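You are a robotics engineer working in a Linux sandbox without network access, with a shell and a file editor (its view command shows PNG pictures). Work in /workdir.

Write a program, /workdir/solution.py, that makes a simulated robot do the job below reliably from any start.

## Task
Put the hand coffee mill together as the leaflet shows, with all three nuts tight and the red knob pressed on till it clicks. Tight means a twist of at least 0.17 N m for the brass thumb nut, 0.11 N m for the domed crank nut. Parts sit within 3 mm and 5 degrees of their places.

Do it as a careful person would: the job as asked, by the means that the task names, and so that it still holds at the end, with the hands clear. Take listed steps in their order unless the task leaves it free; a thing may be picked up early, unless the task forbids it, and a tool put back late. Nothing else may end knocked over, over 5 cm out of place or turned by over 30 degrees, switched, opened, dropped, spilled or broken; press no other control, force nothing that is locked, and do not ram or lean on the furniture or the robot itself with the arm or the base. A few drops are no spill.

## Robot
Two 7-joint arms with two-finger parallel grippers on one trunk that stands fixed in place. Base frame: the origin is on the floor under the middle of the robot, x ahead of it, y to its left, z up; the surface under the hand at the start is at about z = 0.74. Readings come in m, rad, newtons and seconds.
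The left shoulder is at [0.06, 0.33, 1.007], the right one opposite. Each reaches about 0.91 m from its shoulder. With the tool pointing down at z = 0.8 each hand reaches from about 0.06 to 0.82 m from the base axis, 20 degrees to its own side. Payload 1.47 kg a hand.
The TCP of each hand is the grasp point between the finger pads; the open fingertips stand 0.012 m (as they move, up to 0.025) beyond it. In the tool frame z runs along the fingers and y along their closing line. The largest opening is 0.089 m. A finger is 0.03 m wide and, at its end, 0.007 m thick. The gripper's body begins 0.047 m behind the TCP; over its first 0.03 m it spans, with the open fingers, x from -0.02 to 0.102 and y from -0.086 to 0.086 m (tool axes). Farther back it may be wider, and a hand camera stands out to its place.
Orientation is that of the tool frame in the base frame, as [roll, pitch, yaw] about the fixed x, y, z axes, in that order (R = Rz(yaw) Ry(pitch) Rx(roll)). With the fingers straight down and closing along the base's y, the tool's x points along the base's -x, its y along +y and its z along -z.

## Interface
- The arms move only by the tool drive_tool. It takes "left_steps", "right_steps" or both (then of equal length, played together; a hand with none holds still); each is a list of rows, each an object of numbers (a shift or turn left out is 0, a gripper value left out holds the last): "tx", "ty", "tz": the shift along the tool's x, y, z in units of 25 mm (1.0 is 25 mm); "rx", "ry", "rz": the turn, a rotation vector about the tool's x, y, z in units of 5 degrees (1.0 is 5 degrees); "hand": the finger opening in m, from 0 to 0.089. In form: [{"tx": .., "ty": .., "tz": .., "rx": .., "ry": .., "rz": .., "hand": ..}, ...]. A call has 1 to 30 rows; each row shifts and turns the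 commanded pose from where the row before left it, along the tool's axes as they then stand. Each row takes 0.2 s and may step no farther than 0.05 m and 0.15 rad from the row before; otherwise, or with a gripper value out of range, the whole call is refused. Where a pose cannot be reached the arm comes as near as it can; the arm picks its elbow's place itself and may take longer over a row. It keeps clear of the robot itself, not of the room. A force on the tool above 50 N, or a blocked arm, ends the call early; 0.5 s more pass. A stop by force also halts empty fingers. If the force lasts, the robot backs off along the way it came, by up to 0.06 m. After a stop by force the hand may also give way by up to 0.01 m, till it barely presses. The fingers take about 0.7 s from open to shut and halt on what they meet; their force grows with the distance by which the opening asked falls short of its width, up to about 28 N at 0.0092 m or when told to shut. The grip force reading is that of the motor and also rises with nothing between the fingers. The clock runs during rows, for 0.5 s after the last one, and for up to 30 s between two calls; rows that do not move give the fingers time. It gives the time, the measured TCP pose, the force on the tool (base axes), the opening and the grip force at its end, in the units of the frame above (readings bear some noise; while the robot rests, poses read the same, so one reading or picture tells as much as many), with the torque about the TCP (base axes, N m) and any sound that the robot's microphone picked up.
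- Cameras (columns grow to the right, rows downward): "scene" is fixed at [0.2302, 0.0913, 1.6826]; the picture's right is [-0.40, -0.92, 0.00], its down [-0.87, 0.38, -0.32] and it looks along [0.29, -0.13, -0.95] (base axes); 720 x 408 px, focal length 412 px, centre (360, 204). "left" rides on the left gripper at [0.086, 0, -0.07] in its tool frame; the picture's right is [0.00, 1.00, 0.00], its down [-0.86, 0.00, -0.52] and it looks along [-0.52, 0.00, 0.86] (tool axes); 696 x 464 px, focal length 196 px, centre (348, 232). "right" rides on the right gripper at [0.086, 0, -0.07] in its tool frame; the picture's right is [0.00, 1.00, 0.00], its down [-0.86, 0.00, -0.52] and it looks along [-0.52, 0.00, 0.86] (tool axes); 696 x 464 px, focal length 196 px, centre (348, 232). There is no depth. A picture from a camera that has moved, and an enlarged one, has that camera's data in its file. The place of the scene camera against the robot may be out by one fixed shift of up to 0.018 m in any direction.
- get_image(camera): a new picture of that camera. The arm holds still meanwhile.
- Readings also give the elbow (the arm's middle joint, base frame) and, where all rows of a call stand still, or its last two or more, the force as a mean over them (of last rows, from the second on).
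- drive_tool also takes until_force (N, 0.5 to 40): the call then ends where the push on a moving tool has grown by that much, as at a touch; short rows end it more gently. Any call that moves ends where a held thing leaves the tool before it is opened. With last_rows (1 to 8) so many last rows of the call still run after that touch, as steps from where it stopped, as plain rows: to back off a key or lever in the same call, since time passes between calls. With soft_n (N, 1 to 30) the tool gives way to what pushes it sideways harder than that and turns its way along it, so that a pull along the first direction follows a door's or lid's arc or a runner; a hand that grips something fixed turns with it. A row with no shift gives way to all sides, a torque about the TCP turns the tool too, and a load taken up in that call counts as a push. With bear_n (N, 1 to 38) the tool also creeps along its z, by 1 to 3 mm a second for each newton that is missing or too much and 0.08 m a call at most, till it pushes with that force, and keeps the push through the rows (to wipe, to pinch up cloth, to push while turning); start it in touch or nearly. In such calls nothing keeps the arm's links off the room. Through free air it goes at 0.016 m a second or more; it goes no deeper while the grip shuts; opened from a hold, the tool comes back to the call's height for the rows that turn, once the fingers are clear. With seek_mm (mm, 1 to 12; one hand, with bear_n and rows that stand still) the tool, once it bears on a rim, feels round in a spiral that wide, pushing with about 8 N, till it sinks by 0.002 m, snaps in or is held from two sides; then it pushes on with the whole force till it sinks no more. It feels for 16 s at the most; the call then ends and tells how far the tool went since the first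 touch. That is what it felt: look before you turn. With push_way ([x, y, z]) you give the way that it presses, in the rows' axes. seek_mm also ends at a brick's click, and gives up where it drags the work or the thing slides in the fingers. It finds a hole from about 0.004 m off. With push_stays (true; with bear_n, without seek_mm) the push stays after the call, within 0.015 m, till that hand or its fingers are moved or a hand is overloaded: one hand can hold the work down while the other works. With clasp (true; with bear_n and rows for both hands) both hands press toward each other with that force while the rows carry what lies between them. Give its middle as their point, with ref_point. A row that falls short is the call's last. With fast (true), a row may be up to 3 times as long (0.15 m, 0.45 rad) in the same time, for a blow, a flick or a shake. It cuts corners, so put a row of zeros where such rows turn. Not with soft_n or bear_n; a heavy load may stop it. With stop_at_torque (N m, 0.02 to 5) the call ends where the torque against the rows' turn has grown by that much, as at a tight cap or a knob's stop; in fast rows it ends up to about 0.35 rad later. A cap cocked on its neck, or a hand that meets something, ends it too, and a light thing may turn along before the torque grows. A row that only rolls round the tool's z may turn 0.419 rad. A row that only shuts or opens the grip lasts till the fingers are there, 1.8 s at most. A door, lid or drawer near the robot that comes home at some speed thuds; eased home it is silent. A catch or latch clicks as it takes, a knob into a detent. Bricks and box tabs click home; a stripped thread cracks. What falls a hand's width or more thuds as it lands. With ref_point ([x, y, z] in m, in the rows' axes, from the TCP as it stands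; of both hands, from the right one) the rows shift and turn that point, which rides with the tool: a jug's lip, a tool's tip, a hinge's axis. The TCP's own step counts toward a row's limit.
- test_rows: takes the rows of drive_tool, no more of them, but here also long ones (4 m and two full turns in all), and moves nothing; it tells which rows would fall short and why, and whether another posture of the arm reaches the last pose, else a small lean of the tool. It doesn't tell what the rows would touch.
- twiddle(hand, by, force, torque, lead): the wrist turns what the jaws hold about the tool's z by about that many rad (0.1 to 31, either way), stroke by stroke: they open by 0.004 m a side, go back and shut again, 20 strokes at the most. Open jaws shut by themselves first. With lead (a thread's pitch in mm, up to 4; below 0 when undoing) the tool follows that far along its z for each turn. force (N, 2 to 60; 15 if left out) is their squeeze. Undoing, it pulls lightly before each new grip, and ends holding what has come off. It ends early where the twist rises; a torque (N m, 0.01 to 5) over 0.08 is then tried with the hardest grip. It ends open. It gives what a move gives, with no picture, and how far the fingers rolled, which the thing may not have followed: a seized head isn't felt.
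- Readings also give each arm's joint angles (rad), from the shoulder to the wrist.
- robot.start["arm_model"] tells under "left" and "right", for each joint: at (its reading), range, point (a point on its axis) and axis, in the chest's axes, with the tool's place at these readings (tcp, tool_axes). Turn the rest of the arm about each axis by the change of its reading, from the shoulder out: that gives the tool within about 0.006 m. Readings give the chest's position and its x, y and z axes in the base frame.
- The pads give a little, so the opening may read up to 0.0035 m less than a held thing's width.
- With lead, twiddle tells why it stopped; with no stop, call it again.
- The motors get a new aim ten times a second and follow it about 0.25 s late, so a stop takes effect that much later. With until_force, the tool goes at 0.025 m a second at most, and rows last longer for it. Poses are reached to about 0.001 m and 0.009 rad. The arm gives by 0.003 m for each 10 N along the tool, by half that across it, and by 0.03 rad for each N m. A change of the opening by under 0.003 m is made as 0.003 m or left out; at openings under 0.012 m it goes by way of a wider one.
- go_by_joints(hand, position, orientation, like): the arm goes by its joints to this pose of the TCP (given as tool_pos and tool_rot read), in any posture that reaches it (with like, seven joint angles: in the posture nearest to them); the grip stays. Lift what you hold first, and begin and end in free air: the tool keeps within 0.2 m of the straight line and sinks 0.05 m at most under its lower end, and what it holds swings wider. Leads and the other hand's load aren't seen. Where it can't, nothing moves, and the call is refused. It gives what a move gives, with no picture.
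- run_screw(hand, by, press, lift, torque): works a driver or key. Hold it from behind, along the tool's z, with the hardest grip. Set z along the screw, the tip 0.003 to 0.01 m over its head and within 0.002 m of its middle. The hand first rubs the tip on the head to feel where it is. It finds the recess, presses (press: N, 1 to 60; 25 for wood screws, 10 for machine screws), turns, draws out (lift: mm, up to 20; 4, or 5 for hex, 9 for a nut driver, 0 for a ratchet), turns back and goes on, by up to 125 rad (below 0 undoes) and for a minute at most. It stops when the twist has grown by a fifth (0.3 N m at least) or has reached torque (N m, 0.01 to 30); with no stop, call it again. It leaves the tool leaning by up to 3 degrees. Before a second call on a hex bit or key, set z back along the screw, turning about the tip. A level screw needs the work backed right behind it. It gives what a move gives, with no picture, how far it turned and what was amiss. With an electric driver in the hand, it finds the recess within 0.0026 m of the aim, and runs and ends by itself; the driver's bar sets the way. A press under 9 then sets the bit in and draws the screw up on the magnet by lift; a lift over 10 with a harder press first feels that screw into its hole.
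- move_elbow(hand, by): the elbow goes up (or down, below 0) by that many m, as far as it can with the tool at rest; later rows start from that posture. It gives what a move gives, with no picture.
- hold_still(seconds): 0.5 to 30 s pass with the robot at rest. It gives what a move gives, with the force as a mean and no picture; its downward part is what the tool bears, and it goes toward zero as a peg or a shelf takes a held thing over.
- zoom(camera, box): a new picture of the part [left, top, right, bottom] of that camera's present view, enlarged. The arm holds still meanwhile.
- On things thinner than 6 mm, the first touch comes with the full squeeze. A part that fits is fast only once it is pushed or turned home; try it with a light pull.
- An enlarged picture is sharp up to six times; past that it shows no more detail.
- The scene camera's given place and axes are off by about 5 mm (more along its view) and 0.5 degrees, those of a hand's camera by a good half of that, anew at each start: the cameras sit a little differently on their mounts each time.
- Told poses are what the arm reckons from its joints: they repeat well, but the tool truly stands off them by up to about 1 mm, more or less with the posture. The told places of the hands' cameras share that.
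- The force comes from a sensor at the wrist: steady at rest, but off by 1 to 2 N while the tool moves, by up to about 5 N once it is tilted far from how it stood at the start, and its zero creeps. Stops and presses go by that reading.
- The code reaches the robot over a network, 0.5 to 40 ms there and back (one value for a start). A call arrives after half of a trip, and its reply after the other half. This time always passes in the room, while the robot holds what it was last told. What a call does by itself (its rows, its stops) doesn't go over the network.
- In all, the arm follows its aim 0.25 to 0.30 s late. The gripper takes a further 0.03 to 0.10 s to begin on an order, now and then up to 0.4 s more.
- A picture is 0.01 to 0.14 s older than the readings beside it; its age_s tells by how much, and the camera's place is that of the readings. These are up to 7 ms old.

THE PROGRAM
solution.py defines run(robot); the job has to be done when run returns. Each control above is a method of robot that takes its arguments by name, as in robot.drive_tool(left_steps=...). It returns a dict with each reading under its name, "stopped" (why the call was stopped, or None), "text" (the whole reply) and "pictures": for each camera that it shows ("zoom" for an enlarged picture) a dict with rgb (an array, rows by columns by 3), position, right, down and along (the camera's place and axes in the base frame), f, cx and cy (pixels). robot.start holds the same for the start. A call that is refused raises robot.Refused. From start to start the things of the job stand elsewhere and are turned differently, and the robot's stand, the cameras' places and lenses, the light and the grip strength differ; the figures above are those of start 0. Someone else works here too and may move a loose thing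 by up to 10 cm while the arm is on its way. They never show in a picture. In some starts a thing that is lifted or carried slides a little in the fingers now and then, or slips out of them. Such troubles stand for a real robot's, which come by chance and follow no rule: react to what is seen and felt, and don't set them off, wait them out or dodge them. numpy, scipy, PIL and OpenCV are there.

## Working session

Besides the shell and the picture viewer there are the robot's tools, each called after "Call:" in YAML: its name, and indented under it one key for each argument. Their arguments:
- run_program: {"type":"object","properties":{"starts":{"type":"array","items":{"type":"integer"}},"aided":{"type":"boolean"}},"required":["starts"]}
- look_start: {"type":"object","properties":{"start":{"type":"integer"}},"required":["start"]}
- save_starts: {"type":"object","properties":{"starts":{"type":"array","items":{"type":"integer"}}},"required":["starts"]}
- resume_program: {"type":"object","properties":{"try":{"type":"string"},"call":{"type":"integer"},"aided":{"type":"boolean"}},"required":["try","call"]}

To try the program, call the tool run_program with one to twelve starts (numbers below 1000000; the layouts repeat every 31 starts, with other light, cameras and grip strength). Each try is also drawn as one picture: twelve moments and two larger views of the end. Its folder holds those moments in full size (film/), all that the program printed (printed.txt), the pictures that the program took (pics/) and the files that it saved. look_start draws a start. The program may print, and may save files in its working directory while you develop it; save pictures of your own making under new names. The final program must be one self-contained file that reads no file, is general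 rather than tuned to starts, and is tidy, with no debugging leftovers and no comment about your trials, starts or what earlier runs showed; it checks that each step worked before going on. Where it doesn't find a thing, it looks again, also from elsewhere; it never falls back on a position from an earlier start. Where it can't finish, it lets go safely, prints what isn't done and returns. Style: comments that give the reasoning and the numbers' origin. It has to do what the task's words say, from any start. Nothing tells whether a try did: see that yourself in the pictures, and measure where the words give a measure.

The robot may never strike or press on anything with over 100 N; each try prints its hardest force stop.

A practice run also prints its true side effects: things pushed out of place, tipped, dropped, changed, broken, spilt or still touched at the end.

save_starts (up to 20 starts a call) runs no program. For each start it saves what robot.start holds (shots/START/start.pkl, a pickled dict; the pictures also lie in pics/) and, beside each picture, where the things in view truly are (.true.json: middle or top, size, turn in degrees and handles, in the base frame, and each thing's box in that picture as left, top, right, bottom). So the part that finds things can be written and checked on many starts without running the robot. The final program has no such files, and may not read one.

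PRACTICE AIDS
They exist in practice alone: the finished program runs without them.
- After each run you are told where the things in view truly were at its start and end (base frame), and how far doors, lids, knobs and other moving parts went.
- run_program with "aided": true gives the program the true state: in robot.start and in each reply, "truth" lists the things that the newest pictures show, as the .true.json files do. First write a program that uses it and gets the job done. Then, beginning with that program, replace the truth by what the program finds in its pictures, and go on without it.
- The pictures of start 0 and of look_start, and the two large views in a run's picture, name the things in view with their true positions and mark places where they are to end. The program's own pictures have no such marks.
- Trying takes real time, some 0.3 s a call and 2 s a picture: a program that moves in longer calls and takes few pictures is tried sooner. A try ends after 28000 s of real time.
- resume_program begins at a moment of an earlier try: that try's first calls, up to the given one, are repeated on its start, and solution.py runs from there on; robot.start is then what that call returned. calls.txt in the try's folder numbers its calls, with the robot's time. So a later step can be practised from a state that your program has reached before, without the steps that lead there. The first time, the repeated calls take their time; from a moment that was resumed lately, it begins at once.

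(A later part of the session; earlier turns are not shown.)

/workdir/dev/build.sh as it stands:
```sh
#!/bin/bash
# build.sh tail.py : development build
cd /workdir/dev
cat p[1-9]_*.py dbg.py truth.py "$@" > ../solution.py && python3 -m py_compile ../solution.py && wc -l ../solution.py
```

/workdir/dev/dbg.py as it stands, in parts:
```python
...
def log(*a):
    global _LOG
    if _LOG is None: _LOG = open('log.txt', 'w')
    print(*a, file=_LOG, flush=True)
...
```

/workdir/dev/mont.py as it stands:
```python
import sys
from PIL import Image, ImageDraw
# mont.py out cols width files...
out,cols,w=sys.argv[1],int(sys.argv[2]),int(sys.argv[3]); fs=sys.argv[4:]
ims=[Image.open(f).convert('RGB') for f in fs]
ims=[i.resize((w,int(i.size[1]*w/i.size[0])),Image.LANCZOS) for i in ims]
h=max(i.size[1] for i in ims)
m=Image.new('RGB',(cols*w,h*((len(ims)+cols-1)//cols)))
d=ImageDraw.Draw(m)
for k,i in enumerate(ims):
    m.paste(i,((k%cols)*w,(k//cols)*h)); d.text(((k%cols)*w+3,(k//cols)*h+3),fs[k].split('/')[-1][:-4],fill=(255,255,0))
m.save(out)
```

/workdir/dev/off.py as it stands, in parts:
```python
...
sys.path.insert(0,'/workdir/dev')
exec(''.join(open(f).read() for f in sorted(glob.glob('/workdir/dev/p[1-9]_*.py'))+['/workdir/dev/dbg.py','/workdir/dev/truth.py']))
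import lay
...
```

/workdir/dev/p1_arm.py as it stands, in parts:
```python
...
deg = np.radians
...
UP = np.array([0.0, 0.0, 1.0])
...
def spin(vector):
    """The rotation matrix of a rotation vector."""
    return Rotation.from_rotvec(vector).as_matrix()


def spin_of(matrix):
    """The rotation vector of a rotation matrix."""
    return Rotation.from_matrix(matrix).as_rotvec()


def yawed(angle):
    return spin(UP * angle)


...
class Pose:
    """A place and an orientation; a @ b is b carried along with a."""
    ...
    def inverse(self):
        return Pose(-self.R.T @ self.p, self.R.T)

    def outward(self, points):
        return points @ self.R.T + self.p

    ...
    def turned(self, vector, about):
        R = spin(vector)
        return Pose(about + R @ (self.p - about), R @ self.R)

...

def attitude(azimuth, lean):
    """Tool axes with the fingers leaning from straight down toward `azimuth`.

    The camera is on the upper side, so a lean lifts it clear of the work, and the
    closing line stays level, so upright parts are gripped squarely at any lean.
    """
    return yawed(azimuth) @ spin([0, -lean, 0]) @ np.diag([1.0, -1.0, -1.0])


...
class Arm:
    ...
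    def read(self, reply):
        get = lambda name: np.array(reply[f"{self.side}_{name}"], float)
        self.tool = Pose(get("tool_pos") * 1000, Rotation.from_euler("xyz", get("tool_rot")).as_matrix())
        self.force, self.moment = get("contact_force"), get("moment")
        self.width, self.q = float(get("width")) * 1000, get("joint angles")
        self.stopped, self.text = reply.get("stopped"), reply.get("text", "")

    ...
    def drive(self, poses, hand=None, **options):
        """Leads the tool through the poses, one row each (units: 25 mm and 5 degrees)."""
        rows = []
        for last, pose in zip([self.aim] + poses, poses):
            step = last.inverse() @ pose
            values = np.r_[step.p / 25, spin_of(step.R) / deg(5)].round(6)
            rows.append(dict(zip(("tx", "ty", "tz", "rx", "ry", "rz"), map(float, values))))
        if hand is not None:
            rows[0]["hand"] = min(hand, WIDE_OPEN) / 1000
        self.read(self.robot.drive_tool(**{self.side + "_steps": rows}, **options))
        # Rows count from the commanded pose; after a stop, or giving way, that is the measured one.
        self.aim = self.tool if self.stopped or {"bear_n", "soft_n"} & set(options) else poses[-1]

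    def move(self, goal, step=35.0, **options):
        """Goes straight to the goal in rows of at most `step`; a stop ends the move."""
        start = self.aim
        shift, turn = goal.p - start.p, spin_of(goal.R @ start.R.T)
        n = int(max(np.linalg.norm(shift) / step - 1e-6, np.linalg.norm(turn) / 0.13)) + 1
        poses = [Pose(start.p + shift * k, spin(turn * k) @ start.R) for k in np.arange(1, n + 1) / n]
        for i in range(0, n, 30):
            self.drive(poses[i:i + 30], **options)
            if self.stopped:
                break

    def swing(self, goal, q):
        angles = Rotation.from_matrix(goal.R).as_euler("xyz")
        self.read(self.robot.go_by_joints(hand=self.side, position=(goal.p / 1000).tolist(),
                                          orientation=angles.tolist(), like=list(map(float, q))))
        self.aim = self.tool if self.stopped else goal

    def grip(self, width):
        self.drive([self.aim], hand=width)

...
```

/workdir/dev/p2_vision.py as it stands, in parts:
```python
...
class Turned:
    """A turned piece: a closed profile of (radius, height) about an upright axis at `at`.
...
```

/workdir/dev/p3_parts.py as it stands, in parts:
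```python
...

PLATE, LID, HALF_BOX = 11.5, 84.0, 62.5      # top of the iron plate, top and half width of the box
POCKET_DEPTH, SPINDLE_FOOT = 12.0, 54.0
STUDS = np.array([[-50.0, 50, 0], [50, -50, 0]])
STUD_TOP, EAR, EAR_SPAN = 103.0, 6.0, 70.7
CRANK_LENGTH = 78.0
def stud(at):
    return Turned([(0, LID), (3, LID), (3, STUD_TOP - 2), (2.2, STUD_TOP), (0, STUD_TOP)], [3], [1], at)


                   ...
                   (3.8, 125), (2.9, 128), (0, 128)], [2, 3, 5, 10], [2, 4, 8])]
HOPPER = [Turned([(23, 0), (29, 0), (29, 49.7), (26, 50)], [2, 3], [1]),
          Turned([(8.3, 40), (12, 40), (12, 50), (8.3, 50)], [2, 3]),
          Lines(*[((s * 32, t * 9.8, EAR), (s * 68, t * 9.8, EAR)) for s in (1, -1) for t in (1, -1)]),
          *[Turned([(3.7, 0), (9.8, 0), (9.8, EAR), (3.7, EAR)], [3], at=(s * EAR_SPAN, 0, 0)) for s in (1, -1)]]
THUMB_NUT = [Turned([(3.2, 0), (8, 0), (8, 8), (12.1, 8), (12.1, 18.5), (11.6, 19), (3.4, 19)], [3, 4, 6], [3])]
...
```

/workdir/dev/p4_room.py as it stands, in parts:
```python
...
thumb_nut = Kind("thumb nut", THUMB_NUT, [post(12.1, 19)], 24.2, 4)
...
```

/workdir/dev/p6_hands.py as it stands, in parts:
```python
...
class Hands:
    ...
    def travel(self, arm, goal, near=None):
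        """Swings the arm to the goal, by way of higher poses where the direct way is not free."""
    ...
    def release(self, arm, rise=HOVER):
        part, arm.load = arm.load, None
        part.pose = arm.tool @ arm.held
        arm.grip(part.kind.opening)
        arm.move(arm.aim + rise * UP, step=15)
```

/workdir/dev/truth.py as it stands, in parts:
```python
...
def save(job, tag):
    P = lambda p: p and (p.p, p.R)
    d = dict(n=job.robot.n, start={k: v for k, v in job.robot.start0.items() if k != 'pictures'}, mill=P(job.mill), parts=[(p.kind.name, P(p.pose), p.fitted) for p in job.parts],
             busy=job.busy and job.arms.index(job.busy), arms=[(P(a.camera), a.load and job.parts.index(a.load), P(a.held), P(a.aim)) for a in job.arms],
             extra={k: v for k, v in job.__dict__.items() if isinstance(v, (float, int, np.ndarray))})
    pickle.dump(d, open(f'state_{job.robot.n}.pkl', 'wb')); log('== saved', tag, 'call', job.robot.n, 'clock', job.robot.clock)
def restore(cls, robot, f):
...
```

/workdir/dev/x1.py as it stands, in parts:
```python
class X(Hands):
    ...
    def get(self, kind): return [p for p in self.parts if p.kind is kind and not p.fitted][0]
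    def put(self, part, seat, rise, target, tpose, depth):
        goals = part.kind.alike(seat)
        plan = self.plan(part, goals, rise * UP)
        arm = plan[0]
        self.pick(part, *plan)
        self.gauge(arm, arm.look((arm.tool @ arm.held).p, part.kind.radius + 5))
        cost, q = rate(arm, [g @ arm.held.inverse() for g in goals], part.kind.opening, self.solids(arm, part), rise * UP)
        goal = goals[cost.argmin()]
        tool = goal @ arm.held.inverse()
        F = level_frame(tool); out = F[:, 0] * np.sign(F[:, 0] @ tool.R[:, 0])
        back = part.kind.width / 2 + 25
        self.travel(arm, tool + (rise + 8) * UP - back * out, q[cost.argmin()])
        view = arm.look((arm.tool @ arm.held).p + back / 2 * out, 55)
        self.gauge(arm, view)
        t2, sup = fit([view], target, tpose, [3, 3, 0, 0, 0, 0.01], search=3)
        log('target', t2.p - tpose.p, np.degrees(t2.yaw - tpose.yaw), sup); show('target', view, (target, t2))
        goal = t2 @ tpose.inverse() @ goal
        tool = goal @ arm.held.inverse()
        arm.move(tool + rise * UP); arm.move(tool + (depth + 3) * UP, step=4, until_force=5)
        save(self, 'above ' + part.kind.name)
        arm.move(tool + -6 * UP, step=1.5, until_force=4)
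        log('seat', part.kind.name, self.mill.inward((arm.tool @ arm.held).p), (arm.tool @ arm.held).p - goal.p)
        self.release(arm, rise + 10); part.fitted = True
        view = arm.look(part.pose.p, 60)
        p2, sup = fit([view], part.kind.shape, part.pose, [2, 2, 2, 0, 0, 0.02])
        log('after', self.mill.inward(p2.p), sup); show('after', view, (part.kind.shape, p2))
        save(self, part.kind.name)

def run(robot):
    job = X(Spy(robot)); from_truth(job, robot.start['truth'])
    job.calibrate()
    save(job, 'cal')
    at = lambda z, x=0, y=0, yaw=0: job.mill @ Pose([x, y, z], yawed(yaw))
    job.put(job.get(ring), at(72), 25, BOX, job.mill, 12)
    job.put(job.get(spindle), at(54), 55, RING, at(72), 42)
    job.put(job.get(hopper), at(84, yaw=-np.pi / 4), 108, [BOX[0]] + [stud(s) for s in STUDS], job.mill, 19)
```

```bash
cd /workdir && python3 - <<'E'
s=open('dev/p3_parts.py').read()
s=s.replace("STUDS = np.array([[-50.0, 50, 0], [50, -50, 0]])","STUDS = np.array([[-48.7, 48.7, 0], [48.7, -48.7, 0]])").replace("103.0, 6.0, 70.7","103.0, 6.0, 68.8")
s=s.replace("(3, STUD_TOP - 2), (2.2, STUD_TOP)","(2.8, STUD_TOP - 2), (2.05, STUD_TOP)")
s=s.replace("Turned([(3.7, 0), (9.8, 0), (9.8, EAR), (3.7, EAR)], [3]","Turned([(4.2, 0), (9.8, 0), (9.8, EAR), (4.2, EAR)], [3]")
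s=s.replace("(26, 50)]","(25.7, 50)]").replace("Turned([(8.3, 40), (12, 40), (12, 50), (8.3, 50)]","Turned([(8.2, 40), (12.1, 40), (12.1, 50), (8.2, 50)]")
s=s.replace("POCKET_DEPTH, SPINDLE_FOOT = 12.0, 54.0","POCKET_DEPTH, SPINDLE_FOOT = 12.0, 55.5")
open('dev/p3_parts.py','w').write(s)
s=open('dev/p1_arm.py').read()
s=s.replace('''        # Rows count from the commanded pose; after a stop, or giving way, that is the measured one.
        self.aim = self.tool if self.stopped or {"bear_n", "soft_n"} & set(options) else poses[-1]
''','''        # Rows count from the commanded pose. A stop leaves that on the rows' way, as far as the tool got.
        if {"bear_n", "soft_n"} & set(options) or "is now the measured one" in self.text:
            self.aim = self.tool
        elif self.stopped:
            way = [between(a, b, k) for a, b in zip([self.aim] + poses, poses) for k in np.linspace(0, 1, 21)]
            self.aim = min(way, key=lambda pose: np.linalg.norm(np.r_[pose.p - self.tool.p, 60 * (pose.R - self.tool.R).ravel()]))
        else:
            self.aim = poses[-1]
''')
s=s.replace('''        start = self.aim
        shift, turn = goal.p - start.p, spin_of(goal.R @ start.R.T)
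        n = int(max(np.linalg.norm(shift) / step - 1e-6, np.linalg.norm(turn) / 0.13)) + 1
        poses = [Pose(start.p + shift * k, spin(turn * k) @ start.R) for k in np.arange(1, n + 1) / n]
''','''        gap = self.aim.inverse() @ goal
        n = int(max(np.linalg.norm(gap.p) / step - 1e-6, np.linalg.norm(spin_of(gap.R)) / 0.13)) + 1
        poses = [between(self.aim, goal, k / n) for k in range(1, n + 1)]
''')
s=s.replace('''def attitude(''','''def between(a, b, share):
    return Pose(a.p + share * (b.p - a.p), spin(share * spin_of(b.R @ a.R.T)) @ a.R)


def attitude(''')
open('dev/p1_arm.py','w').write(s)
s=open('dev/dbg.py').read()
s=s.replace("*extra)","*[e[:int(os.environ.get('W', 400))].replace('the force on the tool changed by as much as was asked; the commanded pose now lies on the row\\'s line, as far along as the tool got', 'TOUCH') for e in extra])")
open('dev/dbg.py','w').write(s)
s=open('dev/x1.py').read()
s=s[:s.index('def run(')]
s=s.replace("def put(self, part, seat, rise, target, tpose, depth):","def put(self, part, seat, rise, target, tpose, depth, keep=False):")
s=s.replace("        self.release(arm, rise + 10)","        if keep: return arm, goal\n        self.release(arm, rise + 10)")
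open('dev/x1.py','w').write(s)
E
cat > dev/x3.py <<'E'

def run(robot):
    job = restore(X, robot, '/workdir/runs/011_start0/state_65.pkl')
    at = lambda z, x=0, y=0, yaw=0: job.mill @ Pose([x, y, z], yawed(yaw))
    arm, goal = job.put(job.get(thumb_nut), at(90, *STUDS[0][:2]), 25, [stud(STUDS[0])], job.mill, 13, keep=True)
    job.axis = goal.p
    save(job, 'nut on')
    down = lambda: (-arm.aim.R.T @ UP).tolist()
    def rep(tag):
        nut = arm.tool @ arm.held
        log(tag, 'nut', nut.p - job.axis, 'az', np.degrees(arm.tool.yaw).round(1), 'Mz', (arm.moment + np.cross(arm.tool.p - nut.p, arm.force) / 1000)[2].round(3))
    rep('start')
    turn = lambda a, n: [arm.aim.turned(UP * a * (k + 1) / n, job.axis) for k in range(n)]
    arm.drive([arm.aim] * 3, bear_n=3, push_way=down()); rep('bear')
    for k in range(8):
        a = 0.7 if k == 0 else 1.4
        arm.drive(turn(-a, int(a / .14)), bear_n=3, push_way=down(), stop_at_torque=0.2); rep('turned')
        arm.grip(32); rep('open')
        arm.drive(turn(1.4, 10)); 
        arm.grip(0); rep('shut')
    save(job, 'turned')
E
dev/build.sh x1.py x3.py
```

```text
998 ../solution.py
```

Call:
resume_program:
  try: "011_start0"
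  call: 65

```text
start 0: the program crashed; ended at 140 s after 16 calls; force stops 0; side effects: mill nut is still touched; picture: runs/012_start0/film.png
truly, at the start (base frame, m): grounds drawer middle [0.565, 0.121, 0.759], turned -101.0 degrees; ring burr middle [0.43, -0.003, 0.752], turned 39.0 degrees; burr spindle middle [0.743, -0.24, 0.816], turned -90.0 degrees; bean hopper middle [0.632, -0.179, 0.765], turned -48.0 degrees; white bearing bush middle [0.414, -0.152, 0.751], turned -171.0 degrees; wooden hopper cover middle [0.706, 0.134, 0.745], turned -4.0 degrees; brass spacer collar middle [0.464, 0.169, 0.745], turned 39.0 degrees; crank arm middle [0.343, 0.128, 0.753], turned -159.0 degrees; brass thumb nut middle [0.544, 0.039, 0.749], turned -114.0 degrees; brass thumb nut middle [0.491, -0.143, 0.749], turned -144.0 degrees; domed crank nut middle [0.493, 0.041, 0.751], turned -115.0 degrees; red crank knob middle [0.659, -0.299, 0.754], turned 169.0 degrees; black handwheel middle [0.498, 0.248, 0.746], turned -90.0 degrees; black handwheel middle [0.574, 0.248, 0.746], turned -90.0 degrees; black handwheel middle [0.65, 0.248, 0.746], turned -90.0 degrees; coffee mill box middle [0.66, -0.035, 0.791], turned -90.0 degrees
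truly, at the end (base frame, m): grounds drawer middle [0.565, 0.121, 0.759], turned -101.0 degrees; ring burr middle [0.668, -0.035, 0.825], turned -106.0 degrees; burr spindle middle [0.668, -0.035, 0.86], turned -75.0 degrees; bean hopper middle [0.669, -0.035, 0.85], turned -90.0 degrees; white bearing bush middle [0.414, -0.152, 0.751], turned -171.0 degrees; wooden hopper cover middle [0.706, 0.134, 0.745], turned -4.0 degrees; brass spacer collar middle [0.464, 0.169, 0.745], turned 39.0 degrees; crank arm middle [0.343, 0.128, 0.753], turned -159.0 degrees; brass thumb nut middle [0.619, 0.014, 0.846], turned -174.0 degrees; brass thumb nut middle [0.491, -0.143, 0.749], turned -144.0 degrees; domed crank nut middle [0.493, 0.041, 0.751], turned -115.0 degrees; red crank knob middle [0.659, -0.299, 0.754], turned 169.0 degrees; coffee mill box middle [0.66, -0.035, 0.791], turned -90.0 degrees; black handwheel middle [0.65, 0.248, 0.746], turned -90.0 degrees; black handwheel middle [0.574, 0.248, 0.746], turned -90.0 degrees; coffee mill leaflet middle [0.887, -0.02, 0.873], turned -90.0 degrees
Traceback (most recent call last):
  File "solution.py", line 994, in run
    arm.drive(turn(-a, int(a / .14)), bear_n=3, push_way=down(), stop_at_torque=0.2); rep('turned')
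    ~~~~~~~~~^^^^^^^^^^^^^^^^^^^^^^^^^^^^^^^^^^^^^^^^^^^^^^^^^^^^^^^^^^^^^^^^^^^^^^^
  File "solution.py", line 195, in drive
    self.read(self.robot.drive_tool(**{self.side + "_steps": rows}, **options))
              ~~~~~~~~~~~~~~~~~~~~~^^^^^^^^^^^^^^^^^^^^^^^^^^^^^^^^^^^^^^^^^^^
  File "solution.py", line 894, in call
    r = f(**kw); s.n += 1; s.last = r
Refused: row 1 steps farther than a row can; nothing moved
```

```bash
cd /workdir && cut -c1-330 runs/012_start0/log.txt; python3 dev/mont.py /tmp/m1.png 3 500 $(ls runs/012_start0/ov/*.jpg | grep -v 003_)
```

```text
plan thumb nut 5.5718293257128355 ('left', np.float64(29.999999999999993), np.float64(5.999999999999979))
   #66 t117.5 r go_by 0  p[ 310.1 -400.4 1069.5] F[-0.2, 0.0, 0.9] M[0.01, 0.03, -0.02] w68.0
   #67 t120.9 l go_by 0  p[538.2  38.1 834.5] F[0.5, 0.1, 0.1] M[0.02, 0.05, -0.02] w54.1
   #68 t121.8 l drive 1  p[538.1  38.3 834.3] F[0.6, 0.1, -0.1] M[0.01, 0.05, -0.03] w34.0
look thumb nut [546.06  38.66 740.  ] [ 2.06 -0.34 -0.  ] 0.0 0.7096774
   #70 t122.9 l drive 1  p[540.1  38.2 824.4] F[0.4, 0.1, 0.2] M[0.0, 0.05, -0.04] w34.0
   #71 t125.5 l drive 10 {'until_force': 6} p[540.5  37.9 775. ] F[0.5, 0.0, 0.1] M[0.03, 0.04, -0.01] w34.0
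   #72 t126.5 l drive 1  p[540.4  37.9 775.1] F[0.7, -0.2, 0.4] M[0.03, 0.06, -0.02] w23.1
   #73 t128.0 l drive 5  p[539.9  37.8 834.3] F[0.5, 0.2, -0.5] M[0.01, 0.05, -0.04] w23.1
gauge thumb nut [ 0.18 -0.05 -1.25] [-0.29 -5.47 -0.  ] 0.79229444
   #75 t133.5 l go_by 0  p[599.7  50.4 899.3] F[0.0, 0.1, -0.3] M[0.02, 0.0, -0.02] w23.1
gauge thumb nut [ 0.3   0.03 -0.97] [-0.01 -1.29  0.  ] 0.70266706
target [-1.82 -0.89  0.  ] -0.02750540951736398 0.58664477
   #77 t134.7 l drive 2  p[617.   17.4 892.2] F[-0.1, 0.2, -0.3] M[0.0, -0.03, -0.02] w23.1
   #78 t135.8 l drive 3 {'until_force': 5} p[617.1  18.  883.8] F[-0.1, -0.1, -0.2] M[0.04, 0.0, -0.01] w23.1
== saved above thumb nut call 78 clock 135.8
   #79 t138.4 l drive 15 {'until_force': 4} p[616.6  17.4 872.1] F[-0.3, 0.0, 0.3] M[0.06, 0.0, -0.02] w23.1 stopped in row 10 (left hand): TOUCH
seat thumb nut [-50.7   47.71  94.8 ] [-0.2  -0.12  4.8 ]
== saved nut on call 79 clock 138.4
start nut [-0.2  -0.12  4.8 ] az -60.2 Mz -0.019
   #80 t139.7 l drive 3 {'bear_n': 3, 'push_way': [-0.51, -0.0, 0.86]} p[616.6  17.4 872. ] F[-4.0, 2.0, 3.7] M[0.05, 0.05, -0.02] w23.1
bear nut [-0.21 -0.13  4.7 ] az -60.3 Mz -0.007
```

View /tmp/m1.png

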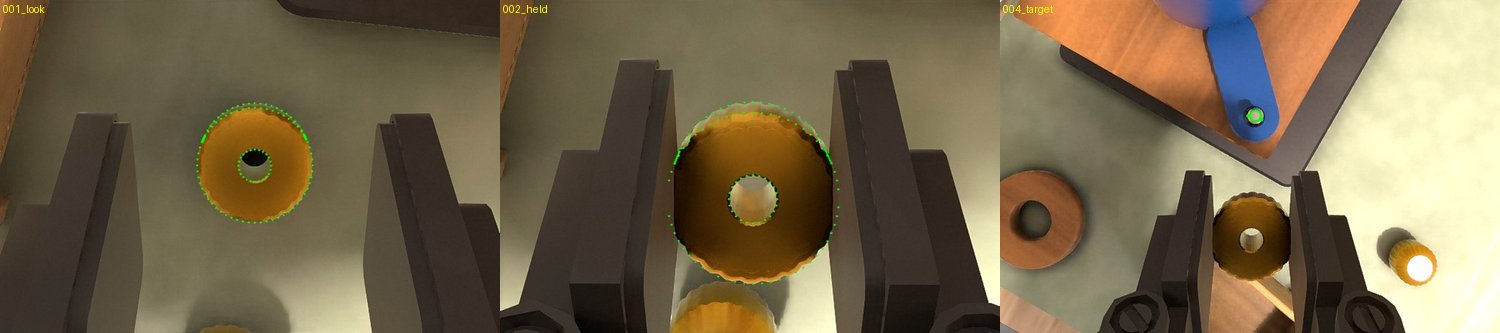

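```bash
cd /workdir && tail -3 runs/012_start0/calls.txt; cat > dev/x3.py <<'E'

def run(robot):
    job = restore(X, robot, '/workdir/runs/012_start0/state_79.pkl')
    arm = job.busy
    down = lambda: (-arm.aim.R.T @ UP).tolist()
    def rep(tag):
        nut = arm.tool @ arm.held
        log(tag, 'nut', nut.p - job.axis, 'az', np.degrees(arm.tool.yaw).round(1), 'Mz', (arm.moment + np.cross(arm.tool.p - nut.p, arm.force) / 1000)[2].round(3))
    rep('start')
    turn = lambda a, n: [arm.aim.turned(UP * a * (k + 1) / n, job.axis) for k in range(n)]
    arm.grip(32); arm.drive(turn(0.7, 5)); arm.grip(0); rep('shut')
    for k in range(6):
        arm.drive(turn(-1.12, 8), bear_n=3, push_way=down(), stop_at_torque=0.2); rep('turned')
        arm.grip(32); rep('open')
        arm.drive(turn(deg(-20) - arm.aim.yaw, 9)); 
        arm.grip(0); rep('shut')
    save(job, 'turned')
E
dev/build.sh x1.py x3.py
```

```text
78 135.8 s drive_tool
79 138.4 s drive_tool
80 139.7 s drive_tool
994 ../solution.py
```

Call:
resume_program:
  try: "012_start0"
  call: 79

```text
start 0: the program ran to its end; ended at 182 s after 27 calls; force stops 0; side effects: mill nut is still touched; picture: runs/013_start0/film.png
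truly, at the start (base frame, m): grounds drawer middle [0.565, 0.121, 0.759], turned -101.0 degrees; ring burr middle [0.43, -0.003, 0.752], turned 39.0 degrees; burr spindle middle [0.743, -0.24, 0.816], turned -90.0 degrees; bean hopper middle [0.632, -0.179, 0.765], turned -48.0 degrees; white bearing bush middle [0.414, -0.152, 0.751], turned -171.0 degrees; wooden hopper cover middle [0.706, 0.134, 0.745], turned -4.0 degrees; brass spacer collar middle [0.464, 0.169, 0.745], turned 39.0 degrees; crank arm middle [0.343, 0.128, 0.753], turned -159.0 degrees; brass thumb nut middle [0.544, 0.039, 0.749], turned -114.0 degrees; brass thumb nut middle [0.491, -0.143, 0.749], turned -144.0 degrees; domed crank nut middle [0.493, 0.041, 0.751], turned -115.0 degrees; red crank knob middle [0.659, -0.299, 0.754], turned 169.0 degrees; black handwheel middle [0.498, 0.248, 0.746], turned -90.0 degrees; black handwheel middle [0.574, 0.248, 0.746], turned -90.0 degrees; black handwheel middle [0.65, 0.248, 0.746], turned -90.0 degrees; coffee mill box middle [0.66, -0.035, 0.791], turned -90.0 degrees
truly, at the end (base frame, m): grounds drawer middle [0.565, 0.121, 0.759], turned -101.0 degrees; ring burr middle [0.668, -0.034, 0.825], turned -106.0 degrees; burr spindle middle [0.668, -0.034, 0.86], turned -75.0 degrees; bean hopper middle [0.669, -0.034, 0.85], turned -90.0 degrees; white bearing bush middle [0.414, -0.152, 0.751], turned -171.0 degrees; wooden hopper cover middle [0.706, 0.134, 0.745], turned -4.0 degrees; brass spacer collar middle [0.464, 0.169, 0.745], turned 39.0 degrees; crank arm middle [0.343, 0.128, 0.753], turned -159.0 degrees; brass thumb nut middle [0.619, 0.015, 0.845], turned 137.0 degrees; brass thumb nut middle [0.491, -0.143,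 0.749], turned -144.0 degrees; domed crank nut middle [0.493, 0.041, 0.751], turned -115.0 degrees; red crank knob middle [0.659, -0.299, 0.754], turned 169.0 degrees; coffee mill box middle [0.66, -0.035, 0.791], turned -90.0 degrees; black handwheel middle [0.65, 0.248, 0.746], turned -90.0 degrees; black handwheel middle [0.574, 0.248, 0.746], turned -90.0 degrees; coffee mill leaflet middle [0.887, -0.02, 0.873], turned -90.0 degrees
```

```bash
cd /workdir && cut -c1-400 runs/013_start0/log.txt
```

```text
start nut [-0.02  0.08  4.41] az -60.2 Mz 0.011
   #80 t139.3 l drive 1  p[617.5  17.2 871.4] F[0.0, 0.0, 0.2] M[0.02, 0.0, -0.02] w32.5
   #81 t141.0 l drive 5  p[614.4  13.9 871.3] F[0.2, -0.1, 0.1] M[0.02, 0.01, -0.03] w32.5
   #82 t142.2 l drive 1  p[614.7  14.4 871.5] F[1.0, 1.5, 0.1] M[0.0, 0.02, -0.03] w23.1
shut nut [ 0.3  -0.23  4.2 ] az -20.2 Mz -0.039
   #83 t144.3 l drive 8 {'bear_n': 3, 'push_way': [-0.51, -0.0, 0.86], 'stop_at_torque': 0.2} p[618.7  18.  871. ] F[-1.4, 1.7, 3.1] M[0.03, 0.01, 0.03] w23.1
turned nut [-0.32 -0.41  3.73] az -84.1 Mz 0.037
   #84 t145.3 l drive 1  p[618.7  18.  868.8] F[-0.2, 0.1, 0.1] M[0.0, -0.04, 0.01] w32.5
open nut [-0.33 -0.49  1.54] az -84.2 Mz 0.011
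   #85 t147.7 l drive 9  p[614.6  14.3 868.9] F[0.3, 0.3, 0.2] M[0.01, 0.01, -0.05] w32.5
   #86 t148.7 l drive 1  p[614.6  14.3 869.3] F[-0.9, -0.2, 0.8] M[0.01, 0.02, -0.06] w24.8
shut nut [ 0.34 -0.29  2.02] az -20.5 Mz -0.057
   #87 t150.8 l drive 8 {'bear_n': 3, 'push_way': [-0.51, -0.0, 0.86], 'stop_at_torque': 0.2} p[618.5  18.1 868.4] F[-1.8, 0.2, 2.4] M[0.0, 0.0, 0.01] w24.8
turned nut [-0.43 -0.23  1.12] az -84.2 Mz 0.02
   #88 t151.8 l drive 1  p[618.7  18.2 866.9] F[-0.3, 0.0, 0.0] M[0.01, -0.04, 0.02] w31.6
open nut [-0.28 -0.13 -0.38] az -84.3 Mz 0.022
   #89 t154.3 l drive 9  p[614.6  14.3 866.3] F[0.4, 0.1, -0.2] M[-0.01, 0.04, -0.04] w31.6
   #90 t155.4 l drive 1  p[614.9  14.6 866.6] F[1.3, 1.9, 0.6] M[0.05, 0.01, -0.01] w24.0
shut nut [ 0.62 -0.05 -0.68] az -20.1 Mz -0.022
   #91 t157.6 l drive 8 {'bear_n': 3, 'push_way': [-0.51, -0.0, 0.86], 'stop_at_torque': 0.2} p[618.8  17.4 866. ] F[-0.6, 2.1, 3.4] M[0.11, 0.0, 0.04] w23.1
turned nut [-0.09 -1.   -1.27] az -84.2 Mz 0.042
   #92 t158.6 l drive 1  p[618.5  17.4 863.8] F[-0.1, 0.0, 0.2] M[0.03, -0.02, 0.0] w32.0
open nut [-0.39 -1.07 -3.46] az -84.3 Mz 0.001
   #93 t160.9 l drive 9  p[614.8  14.5 864.5] F[0.1, 0.3, 0.1] M[-0.03, 0.01, -0.05] w32.5
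   #94 t161.9 l drive 1  p[614.8  14.8 864.4] F[0.3, 1.0, 0.1] M[0.04, 0.02, -0.01] w24.8
shut nut [ 0.49  0.29 -2.89] az -19.9 Mz -0.016
   #95 t164.0 l drive 8 {'bear_n': 3, 'push_way': [-0.51, 0.0, 0.86], 'stop_at_torque': 0.2} p[618.6  17.8 863.7] F[-1.2, 2.8, 2.8] M[0.05, 0.01, 0.03] w24.8
turned nut [-0.28 -0.6  -3.57] az -84.1 Mz 0.035
   #96 t165.4 l drive 1  p[618.5  17.8 863.6] F[-0.2, 0.1, 0.2] M[0.0, -0.03, 0.0] w31.6
open nut [-0.37 -0.6  -3.67] az -84.0 Mz 0.001
   #97 t167.9 l drive 9  p[614.8  13.3 862.7] F[0.3, -0.1, 0.1] M[0.02, 0.03, -0.03] w31.6
   #98 t168.9 l drive 1  p[615.2  14.7 862.7] F[1.4, 2.3, 0.5] M[0.06, 0.0, -0.01] w22.8
shut nut [ 0.97  0.31 -4.58] az -20.2 Mz -0.024
   #99 t171.1 l drive 8 {'bear_n': 3, 'push_way': [-0.51, 0.0, 0.86], 'stop_at_torque': 0.2} p[618.6  17.9 862.1] F[-0.5, 3.2, 3.4] M[0.09, 0.01, 0.03] w22.8
turned nut [-0.22 -0.34 -5.19] az -84.4 Mz 0.031
   #100 t172.4 l drive 1  p[618.4  17.7 862. ] F[-0.2, -0.2, 0.4] M[0.05, -0.03, 0.01] w32.0
open nut [-0.49 -0.55 -5.29] az -84.4 Mz 0.011
   #101 t174.8 l drive 9  p[614.5  13.9 861.1] F[0.0, -0.1, -0.2] M[0.03, -0.03, -0.03] w32.0
   #102 t175.8 l drive 1  p[614.9  15.  861.1] F[1.2, 2.2, 0.5] M[0.08, 0.03, 0.01] w24.8
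shut nut [ 0.47  0.5  -6.21] az -19.8 Mz -0.003
   #103 t177.9 l drive 8 {'bear_n': 3, 'push_way': [-0.51, 0.0, 0.86], 'stop_at_torque': 0.2} p[618.7  18.3 860.4] F[-0.5, 2.7, 1.7] M[0.12, -0.04, 0.02] w24.8
turned nut [-0.31 -0.04 -6.88] az -83.9 Mz 0.021
   #104 t178.9 l drive 1  p[618.   17.2 859.2] F[-0.4, -0.2, 0.1] M[0.05, -0.03, 0.02] w31.6
open nut [-0.96 -1.13 -8.08] az -84.1 Mz 0.022
   #105 t181.2 l drive 9  p[614.6  14.1 859.8] F[0.8, 0.6, -0.2] M[-0.04, 0.05, -0.06] w31.6
   #106 t182.4 l drive 1  p[615.3  15.1 859.9] F[1.3, 2.4, 0.3] M[0.02, 0.03, -0.02] w22.8
shut nut [ 1.09  0.43 -7.37] az -20.0 Mz -0.035
== saved turned call 106 clock 182.4
```

```bash
cd /workdir && cat > dev/x3.py <<'E'

def run(robot):
    job = restore(X, robot, '/workdir/runs/013_start0/state_106.pkl')
    arm = job.busy
    arm.grip(33); arm.load = None
    ax = job.axis + [-0.1, 0.3, 0]
    hold = thumb_nut.hold(0, deg(30))
    z = 835.4
    P = lambda az, z: Pose([ax[0], ax[1], z], yawed(az)) @ hold
    arm.swing(P(deg(-5), z), arm.q)
    def rep(tag):
        nut = arm.tool @ hold.inverse()
        log(tag, 'nut', nut.p - [ax[0], ax[1], 0], 'az', np.degrees(arm.tool.yaw).round(1), 'Mz', (arm.moment + np.cross(arm.tool.p - nut.p, arm.force) / 1000)[2].round(3))
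    A = deg(np.linspace(-5, -90, 11))
    for k in range(32):
        arm.grip(0)
        arm.drive([P(a, z + (a - A[0]) / 6.28) for a in A[1:]], stop_at_torque=0.12)
        if arm.stopped or k % 4 == 0: rep(f'turned {k}')
        if arm.stopped: break
        z -= 85 / 360
        arm.grip(33)
        arm.drive([P(a, z) for a in A[-3::-2]], fast=True)
    job.z = z; job.ax = ax
    save(job, 'snug')
    for k in range(8):
        arm.drive([arm.aim.turned(-UP * 0.03, ax)] * 4); rep('more')
E
dev/build.sh x1.py x3.py
```

```text
1003 ../solution.py
```

Call:
resume_program:
  try: "013_start0"
  call: 106

```text
start 0: the program crashed; ended at 192 s after 6 calls; force stops 0; side effects: none; picture: runs/014_start0/film.png
truly, at the start (base frame, m): grounds drawer middle [0.565, 0.121, 0.759], turned -101.0 degrees; ring burr middle [0.43, -0.003, 0.752], turned 39.0 degrees; burr spindle middle [0.743, -0.24, 0.816], turned -90.0 degrees; bean hopper middle [0.632, -0.179, 0.765], turned -48.0 degrees; white bearing bush middle [0.414, -0.152, 0.751], turned -171.0 degrees; wooden hopper cover middle [0.706, 0.134, 0.745], turned -4.0 degrees; brass spacer collar middle [0.464, 0.169, 0.745], turned 39.0 degrees; crank arm middle [0.343, 0.128, 0.753], turned -159.0 degrees; brass thumb nut middle [0.544, 0.039, 0.749], turned -114.0 degrees; brass thumb nut middle [0.491, -0.143, 0.749], turned -144.0 degrees; domed crank nut middle [0.493, 0.041, 0.751], turned -115.0 degrees; red crank knob middle [0.659, -0.299, 0.754], turned 169.0 degrees; black handwheel middle [0.498, 0.248, 0.746], turned -90.0 degrees; black handwheel middle [0.574, 0.248, 0.746], turned -90.0 degrees; black handwheel middle [0.65, 0.248, 0.746], turned -90.0 degrees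; coffee mill box middle [0.66, -0.035, 0.791], turned -90.0 degrees
truly, at the end (base frame, m): grounds drawer middle [0.565, 0.121, 0.759], turned -101.0 degrees; ring burr middle [0.668, -0.034, 0.825], turned -106.0 degrees; burr spindle middle [0.667, -0.034, 0.86], turned -75.0 degrees; bean hopper middle [0.669, -0.034, 0.85], turned -90.0 degrees; white bearing bush middle [0.414, -0.152, 0.751], turned -171.0 degrees; wooden hopper cover middle [0.706, 0.134, 0.745], turned -4.0 degrees; brass spacer collar middle [0.464, 0.169, 0.745], turned 39.0 degrees; crank arm middle [0.343, 0.128, 0.753], turned -159.0 degrees; brass thumb nut middle [0.619, 0.015, 0.845], turned 66.0 degrees; brass thumb nut middle [0.491, -0.143, 0.749], turned -144.0 degrees; domed crank nut middle [0.493, 0.041, 0.751], turned -115.0 degrees; red crank knob middle [0.659, -0.299, 0.754], turned 169.0 degrees; coffee mill box middle [0.66, -0.035, 0.791], turned -90.0 degrees; black handwheel middle [0.65, 0.248, 0.746], turned -90.0 degrees; black handwheel middle [0.574, 0.248, 0.746], turned -90.0 degrees; coffee mill leaflet middle [0.887, -0.02, 0.873], turned -90.0 degrees
Traceback (most recent call last):
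  File "solution.py", line 999, in run
    arm.drive([P(a, z) for a in A[-3::-2]], fast=True)
    ~~~~~~~~~^^^^^^^^^^^^^^^^^^^^^^^^^^^^^^^^^^^^^^^^^
  File "solution.py", line 195, in drive
    self.read(self.robot.drive_tool(**{self.side + "_steps": rows}, **options))
              ~~~~~~~~~~~~~~~~~~~~~^^^^^^^^^^^^^^^^^^^^^^^^^^^^^^^^^^^^^^^^^^^
  File "solution.py", line 899, in call
    opts = {k: (np.round(v, 2).tolist() if k != 'hand' else v) for k, v in kw.items() if not k.endswith('steps') and k not in ('position', 'orientation', 'like', 'hand')}
                ~~~~~~~~^^^^^^
numpy._core._exceptions._UFuncOutputCastingError: Cannot cast ufunc 'multiply' output from dtype('float64') to dtype('bool') with casting rule 'same_kind'
```

```bash
cd /workdir && head -12 runs/014_start0/log.txt | cut -c1-200; grep turned runs/014_start0/log.txt; tail -24 runs/014_start0/log.txt | cut -c1-400
```

```text
   #107 t183.3 l drive 1  p[613.5  13.6 858.9] F[0.3, -0.2, 0.0] M[0.04, 0.02, -0.03] w33.2
   #108 t184.5 l go_by 0  p[613.7  13.9 869.6] F[0.8, -0.2, -0.1] M[0.04, 0.07, -0.03] w33.2
   #109 t185.5 l drive 1  p[613.9  14.3 869.7] F[0.6, 1.5, 0.5] M[0.07, 0.04, -0.02] w24.8
   #110 t188.2 l drive 10 {'stop_at_torque': 0.12} p[619.2  18.4 868.9] F[0.2, 0.8, 0.2] M[0.06, -0.05, 0.05] w23.1
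turned 0 nut [ -0.26  -0.38 834.71] az -89.8 Mz 0.049
   #111 t189.2 l drive 1  p[619.2  18.3 869. ] F[-0.1, -0.3, 0.2] M[0.05, -0.02, 0.01] w33.2
turned 0 nut [ -0.26  -0.38 834.71] az -89.8 Mz 0.049
   #107 t183.3 l drive 1  p[613.5  13.6 858.9] F[0.3, -0.2, 0.0] M[0.04, 0.02, -0.03] w33.2
   #108 t184.5 l go_by 0  p[613.7  13.9 869.6] F[0.8, -0.2, -0.1] M[0.04, 0.07, -0.03] w33.2
   #109 t185.5 l drive 1  p[613.9  14.3 869.7] F[0.6, 1.5, 0.5] M[0.07, 0.04, -0.02] w24.8
   #110 t188.2 l drive 10 {'stop_at_torque': 0.12} p[619.2  18.4 868.9] F[0.2, 0.8, 0.2] M[0.06, -0.05, 0.05] w23.1
turned 0 nut [ -0.26  -0.38 834.71] az -89.8 Mz 0.049
   #111 t189.2 l drive 1  p[619.2  18.3 869. ] F[-0.1, -0.3, 0.2] M[0.05, -0.02, 0.01] w33.2
```

```bash
cd /workdir && sed -i "s/(np.round(v, 2).tolist() if k != 'hand' else v)/(v if isinstance(v, bool) else np.round(v, 2).tolist())/" dev/dbg.py && dev/build.sh x1.py x3.py
```

```text
1003 ../solution.py
```

Call:
resume_program:
  try: "013_start0"
  call: 106

```text
start 0: the program ran to its end; ended at 306 s after 72 calls; force stops 0; side effects: mill hopper is still touched; mill nut is still touched; picture: runs/015_start0/film.png
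truly, at the start (base frame, m): grounds drawer middle [0.565, 0.121, 0.759], turned -101.0 degrees; ring burr middle [0.43, -0.003, 0.752], turned 39.0 degrees; burr spindle middle [0.743, -0.24, 0.816], turned -90.0 degrees; bean hopper middle [0.632, -0.179, 0.765], turned -48.0 degrees; white bearing bush middle [0.414, -0.152, 0.751], turned -171.0 degrees; wooden hopper cover middle [0.706, 0.134, 0.745], turned -4.0 degrees; brass spacer collar middle [0.464, 0.169, 0.745], turned 39.0 degrees; crank arm middle [0.343, 0.128, 0.753], turned -159.0 degrees; brass thumb nut middle [0.544, 0.039, 0.749], turned -114.0 degrees; brass thumb nut middle [0.491, -0.143, 0.749], turned -144.0 degrees; domed crank nut middle [0.493, 0.041, 0.751], turned -115.0 degrees; red crank knob middle [0.659, -0.299, 0.754], turned 169.0 degrees; black handwheel middle [0.498, 0.248, 0.746], turned -90.0 degrees; black handwheel middle [0.574, 0.248, 0.746], turned -90.0 degrees; black handwheel middle [0.65, 0.248, 0.746], turned -90.0 degrees; coffee mill box middle [0.66, -0.035, 0.791], turned -90.0 degrees
truly, at the end (base frame, m): grounds drawer middle [0.565, 0.121, 0.759], turned -101.0 degrees; ring burr middle [0.667, -0.034, 0.825], turned -106.0 degrees; burr spindle middle [0.667, -0.034, 0.86], turned -75.0 degrees; bean hopper middle [0.667, -0.035, 0.85], turned -90.0 degrees; white bearing bush middle [0.414, -0.152, 0.751], turned -171.0 degrees; wooden hopper cover middle [0.706, 0.134, 0.745], turned -4.0 degrees; brass spacer collar middle [0.464, 0.169, 0.745], turned 39.0 degrees; crank arm middle [0.343, 0.128, 0.753], turned -159.0 degrees; brass thumb nut middle [0.618, 0.015, 0.841], turned 144.0 degrees; brass thumb nut middle [0.491, -0.143,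 0.749], turned -144.0 degrees; domed crank nut middle [0.493, 0.041, 0.751], turned -115.0 degrees; red crank knob middle [0.659, -0.299, 0.754], turned 169.0 degrees; coffee mill box middle [0.659, -0.034, 0.791], turned -90.0 degrees; black handwheel middle [0.65, 0.248, 0.746], turned -90.0 degrees; black handwheel middle [0.574, 0.248, 0.746], turned -90.0 degrees; coffee mill leaflet middle [0.887, -0.02, 0.873], turned -90.0 degrees
```

```bash
cd /workdir && sed -n '6,11p' runs/015_start0/log.txt | cut -c1-200; grep turned runs/015_start0/log.txt; tail -21 runs/015_start0/log.txt | cut -c1-400
```

```text
   #111 t189.2 l drive 1  p[619.2  18.3 869. ] F[-0.1, -0.3, 0.3] M[0.07, -0.02, 0.01] w33.2
   #112 t191.6 l drive 5 {'fast': True} p[614.3  15.3 869. ] F[0.4, -0.4, 0.0] M[0.06, 0.03, -0.01] w33.2
   #113 t192.5 l drive 1  p[613.9  14.3 869.2] F[-0.3, -2.1, 0.3] M[0.0, 0.05, -0.02] w23.1
   #114 t195.1 l drive 10 {'stop_at_torque': 0.12} p[619.1  19.6 868.5] F[-1.1, -2.6, 2.7] M[0.06, 0.14, 0.02] w23.1
   #115 t196.8 l drive 1  p[618.7  18.6 868.5] F[-0.1, -0.4, 0.1] M[0.07, -0.01, 0.01] w33.7
   #116 t199.2 l drive 5 {'fast': True} p[614.3  15.4 867.7] F[0.3, -0.3, 0.2] M[0.06, 0.04, 0.0] w33.7
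turned 0 nut [ -0.27  -0.48 834.71] az -89.9 Mz 0.058
turned 4 nut [ -0.36   1.59 831.7 ] az -90.1 Mz 0.012
turned 8 nut [ -0.53   2.56 827.88] az -90.1 Mz 0.01
turned 12 nut [ -1.05   2.69 825.  ] az -90.0 Mz 0.025
turned 15 nut [ -1.09   2.19 823.  ] az -90.0 Mz 0.038
   #168 t290.6 l drive 5 {'fast': True} p[612.5  16.2 858. ] F[0.5, -0.3, -0.1] M[0.05, 0.05, -0.01] w33.2
   #169 t291.8 l drive 1  p[611.7  14.7 857.9] F[-0.3, -2.6, 0.0] M[0.05, 0.03, -0.02] w22.8
   #170 t295.6 l drive 10 {'stop_at_torque': 0.12} p[618.3  20.9 857.2] F[0.3, -0.1, 0.2] M[0.0, -0.01, 0.04] w22.8 stopped in row 10 (left hand): the torque grew by the amount asked; the commanded pose is now the measured one
turned 15 nut [ -1.09   2.19 823.  ] az -90.0 Mz 0.038
== saved snug call 170 clock 295.6
   #171 t297.0 l drive 4  p[618.5  20.9 857.1] F[0.0, -0.5, 0.1] M[0.05, -0.04, 0.03] w22.8
more nut [ -1.05   2.19 822.9 ] az -91.7 Mz 0.03
   #172 t298.3 l drive 4  p[618.6  20.9 857.1] F[-0.2, -0.7, 0.4] M[0.08, -0.04, 0.03] w22.8
more nut [ -1.13   2.2  822.9 ] az -93.2 Mz 0.031
   #173 t299.7 l drive 4  p[618.8  20.9 857.1] F[-0.2, -0.7, 0.0] M[0.05, -0.03, 0.03] w22.8
more nut [ -1.09   2.21 822.9 ] az -94.9 Mz 0.031
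   #174 t301.0 l drive 4  p[619.   20.5 857.1] F[-0.3, -0.4, 0.0] M[0.04, -0.02, 0.06] w22.8
more nut [ -1.06   1.9  822.88] az -96.7 Mz 0.061
   #175 t302.4 l drive 4  p[619.2  20.5 857.1] F[-0.4, -0.5, 0.3] M[0.09, -0.03, 0.08] w22.8
more nut [ -1.04   1.92 822.88] az -98.6 Mz 0.082
   #176 t303.8 l drive 4  p[619.4  20.5 857.1] F[-0.5, -0.3, 0.2] M[0.08, -0.09, 0.15] w22.8
more nut [ -0.89   2.   822.87] az -99.9 Mz 0.152
   #177 t305.1 l drive 4  p[619.3  20.9 857.1] F[-0.8, -0.4, 0.1] M[0.24, -0.14, 0.17] w22.8
more nut [ -1.11   2.46 822.87] az -102.0 Mz 0.174
   #178 t306.5 l drive 4  p[619.4  20.9 857.1] F[-1.1, -0.3, 0.3] M[0.25, -0.16, 0.2] w22.8
more nut [ -1.1    2.47 822.87] az -103.7 Mz 0.205
```

```bash
cd /workdir && python3 - <<'E'
s=open('dev/p3_parts.py').read()
s=s.replace("11.5, 84.0, 62.5","11.5, 85.0, 62.5").replace("12.0, 55.5","12.0, 56.0").replace("103.0, 6.0, 68.8","103.0, 6.5, 68.8")
open('dev/p3_parts.py','w').write(s)
s=open('dev/p1_arm.py').read()
s=s.replace('''        else:
            self.aim = poses[-1]
''','''        else:
            self.aim = poses[-1]
        # Some calls shift it unseen. The joints follow to 0.5 mm and 6 mrad, and give under a
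        # push; any larger gap is taken to be such a shift.
        give = max(np.linalg.norm(self.force - self.idle_force) - 1.2, 0)
        shift, turn = self.tool.p - self.aim.p, spin_of(self.tool.R @ self.aim.R.T)
        shift -= shift.clip(-0.5 - give, 0.5 + give)
        turn -= turn.clip(-0.006 - 0.003 * give, 0.006 + 0.003 * give)
        self.aim = self.aim.turned(turn, self.aim.p) + shift
''')
s=s.replace('''        self.aim = self.tool if self.stopped else goal
''','''        self.aim, self.idle_force = self.tool if self.stopped else goal, self.force
''')
s=s.replace('''        self.aim = self.tool
        model''','''        self.aim, self.idle_force = self.tool, self.force
        model''')
open('dev/p1_arm.py','w').write(s)
E
cat > dev/x3.py <<'E'

def run(robot):
    job = restore(X, robot, '/workdir/runs/015_start0/state_170.pkl')
    arm = job.busy
    arm.grip(33); arm.load = None
    ax = job.ax + [-0.8, 0.8, 0]
    hold = thumb_nut.hold(0, deg(30))
    z = 831.5
    P = lambda az, z: Pose([ax[0], ax[1], z], yawed(az)) @ hold
    arm.move(arm.aim + 8 * UP)
    arm.swing(P(deg(-30), z), arm.q)
    def rep(tag):
        nut = arm.tool @ hold.inverse()
        log(tag, 'nut', nut.p - [ax[0], ax[1], 0], 'az', np.degrees(arm.tool.yaw).round(1), 'F', arm.force, 'Mz', (arm.moment + np.cross(arm.tool.p - nut.p, arm.force) / 1000)[2].round(3), arm.text.split('\n')[-1][:80])
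    rep('open'); arm.grip(0); rep('shut')
    for k in range(12):
        arm.drive([arm.aim.turned(-UP * 0.07, ax)] * 3); rep('more')
    arm.grip(33); rep('open')
    arm.move(arm.aim + 60 * UP)
    # push test on the box's left side
    g = Pose(job.mill.outward(np.array([-20, 63 + 40, 85.])), attitude(deg(-90), deg(45)))
    job.travel(arm, g + 60 * UP); arm.grip(0); job.travel(arm, g)
    arm.move(g + [0, -30, 0], step=1.5, until_force=2)
    for k in range(8):
        arm.drive([arm.aim + [0, -1, 0]] * 3); log('push', arm.tool.p, arm.force)
    arm.move(g)
E
dev/build.sh x1.py x3.py
```

```text
1010 ../solution.py
```

Call:
resume_program:
  try: "015_start0"
  call: 170

```text
start 0: the program ran to its end; ended at 335 s after 31 calls; force stops 0; side effects: none; picture: runs/016_start0/film.png
truly, at the start (base frame, m): grounds drawer middle [0.565, 0.121, 0.759], turned -101.0 degrees; ring burr middle [0.43, -0.003, 0.752], turned 39.0 degrees; burr spindle middle [0.743, -0.24, 0.816], turned -90.0 degrees; bean hopper middle [0.632, -0.179, 0.765], turned -48.0 degrees; white bearing bush middle [0.414, -0.152, 0.751], turned -171.0 degrees; wooden hopper cover middle [0.706, 0.134, 0.745], turned -4.0 degrees; brass spacer collar middle [0.464, 0.169, 0.745], turned 39.0 degrees; crank arm middle [0.343, 0.128, 0.753], turned -159.0 degrees; brass thumb nut middle [0.544, 0.039, 0.749], turned -114.0 degrees; brass thumb nut middle [0.491, -0.143, 0.749], turned -144.0 degrees; domed crank nut middle [0.493, 0.041, 0.751], turned -115.0 degrees; red crank knob middle [0.659, -0.299, 0.754], turned 169.0 degrees; black handwheel middle [0.498, 0.248, 0.746], turned -90.0 degrees; black handwheel middle [0.574, 0.248, 0.746], turned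 -90.0 degrees; black handwheel middle [0.65, 0.248, 0.746], turned -90.0 degrees; coffee mill box middle [0.66, -0.035, 0.791], turned -90.0 degrees
truly, at the end (base frame, m): grounds drawer middle [0.565, 0.121, 0.759], turned -101.0 degrees; ring burr middle [0.667, -0.034, 0.825], turned -106.0 degrees; burr spindle middle [0.667, -0.034, 0.86], turned -75.0 degrees; bean hopper middle [0.667, -0.035, 0.85], turned -90.0 degrees; white bearing bush middle [0.414, -0.152, 0.751], turned -171.0 degrees; wooden hopper cover middle [0.706, 0.134, 0.745], turned -4.0 degrees; brass spacer collar middle [0.464, 0.169, 0.745], turned 39.0 degrees; crank arm middle [0.343, 0.128, 0.753], turned -159.0 degrees; brass thumb nut middle [0.618, 0.015, 0.841], turned 123.0 degrees; brass thumb nut middle [0.491, -0.143, 0.749], turned -144.0 degrees; domed crank nut middle [0.493, 0.041, 0.751], turned -115.0 degrees; red crank knob middle [0.659, -0.299, 0.754], turned 169.0 degrees; coffee mill box middle [0.659, -0.034, 0.791], turned -90.0 degrees; black handwheel middle [0.65, 0.248, 0.746], turned -90.0 degrees; orange sealing ring middle [0.733, 0.242, 0.744], turned -90.0 degrees; black handwheel middle [0.574, 0.248, 0.746], turned -90.0 degrees
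```

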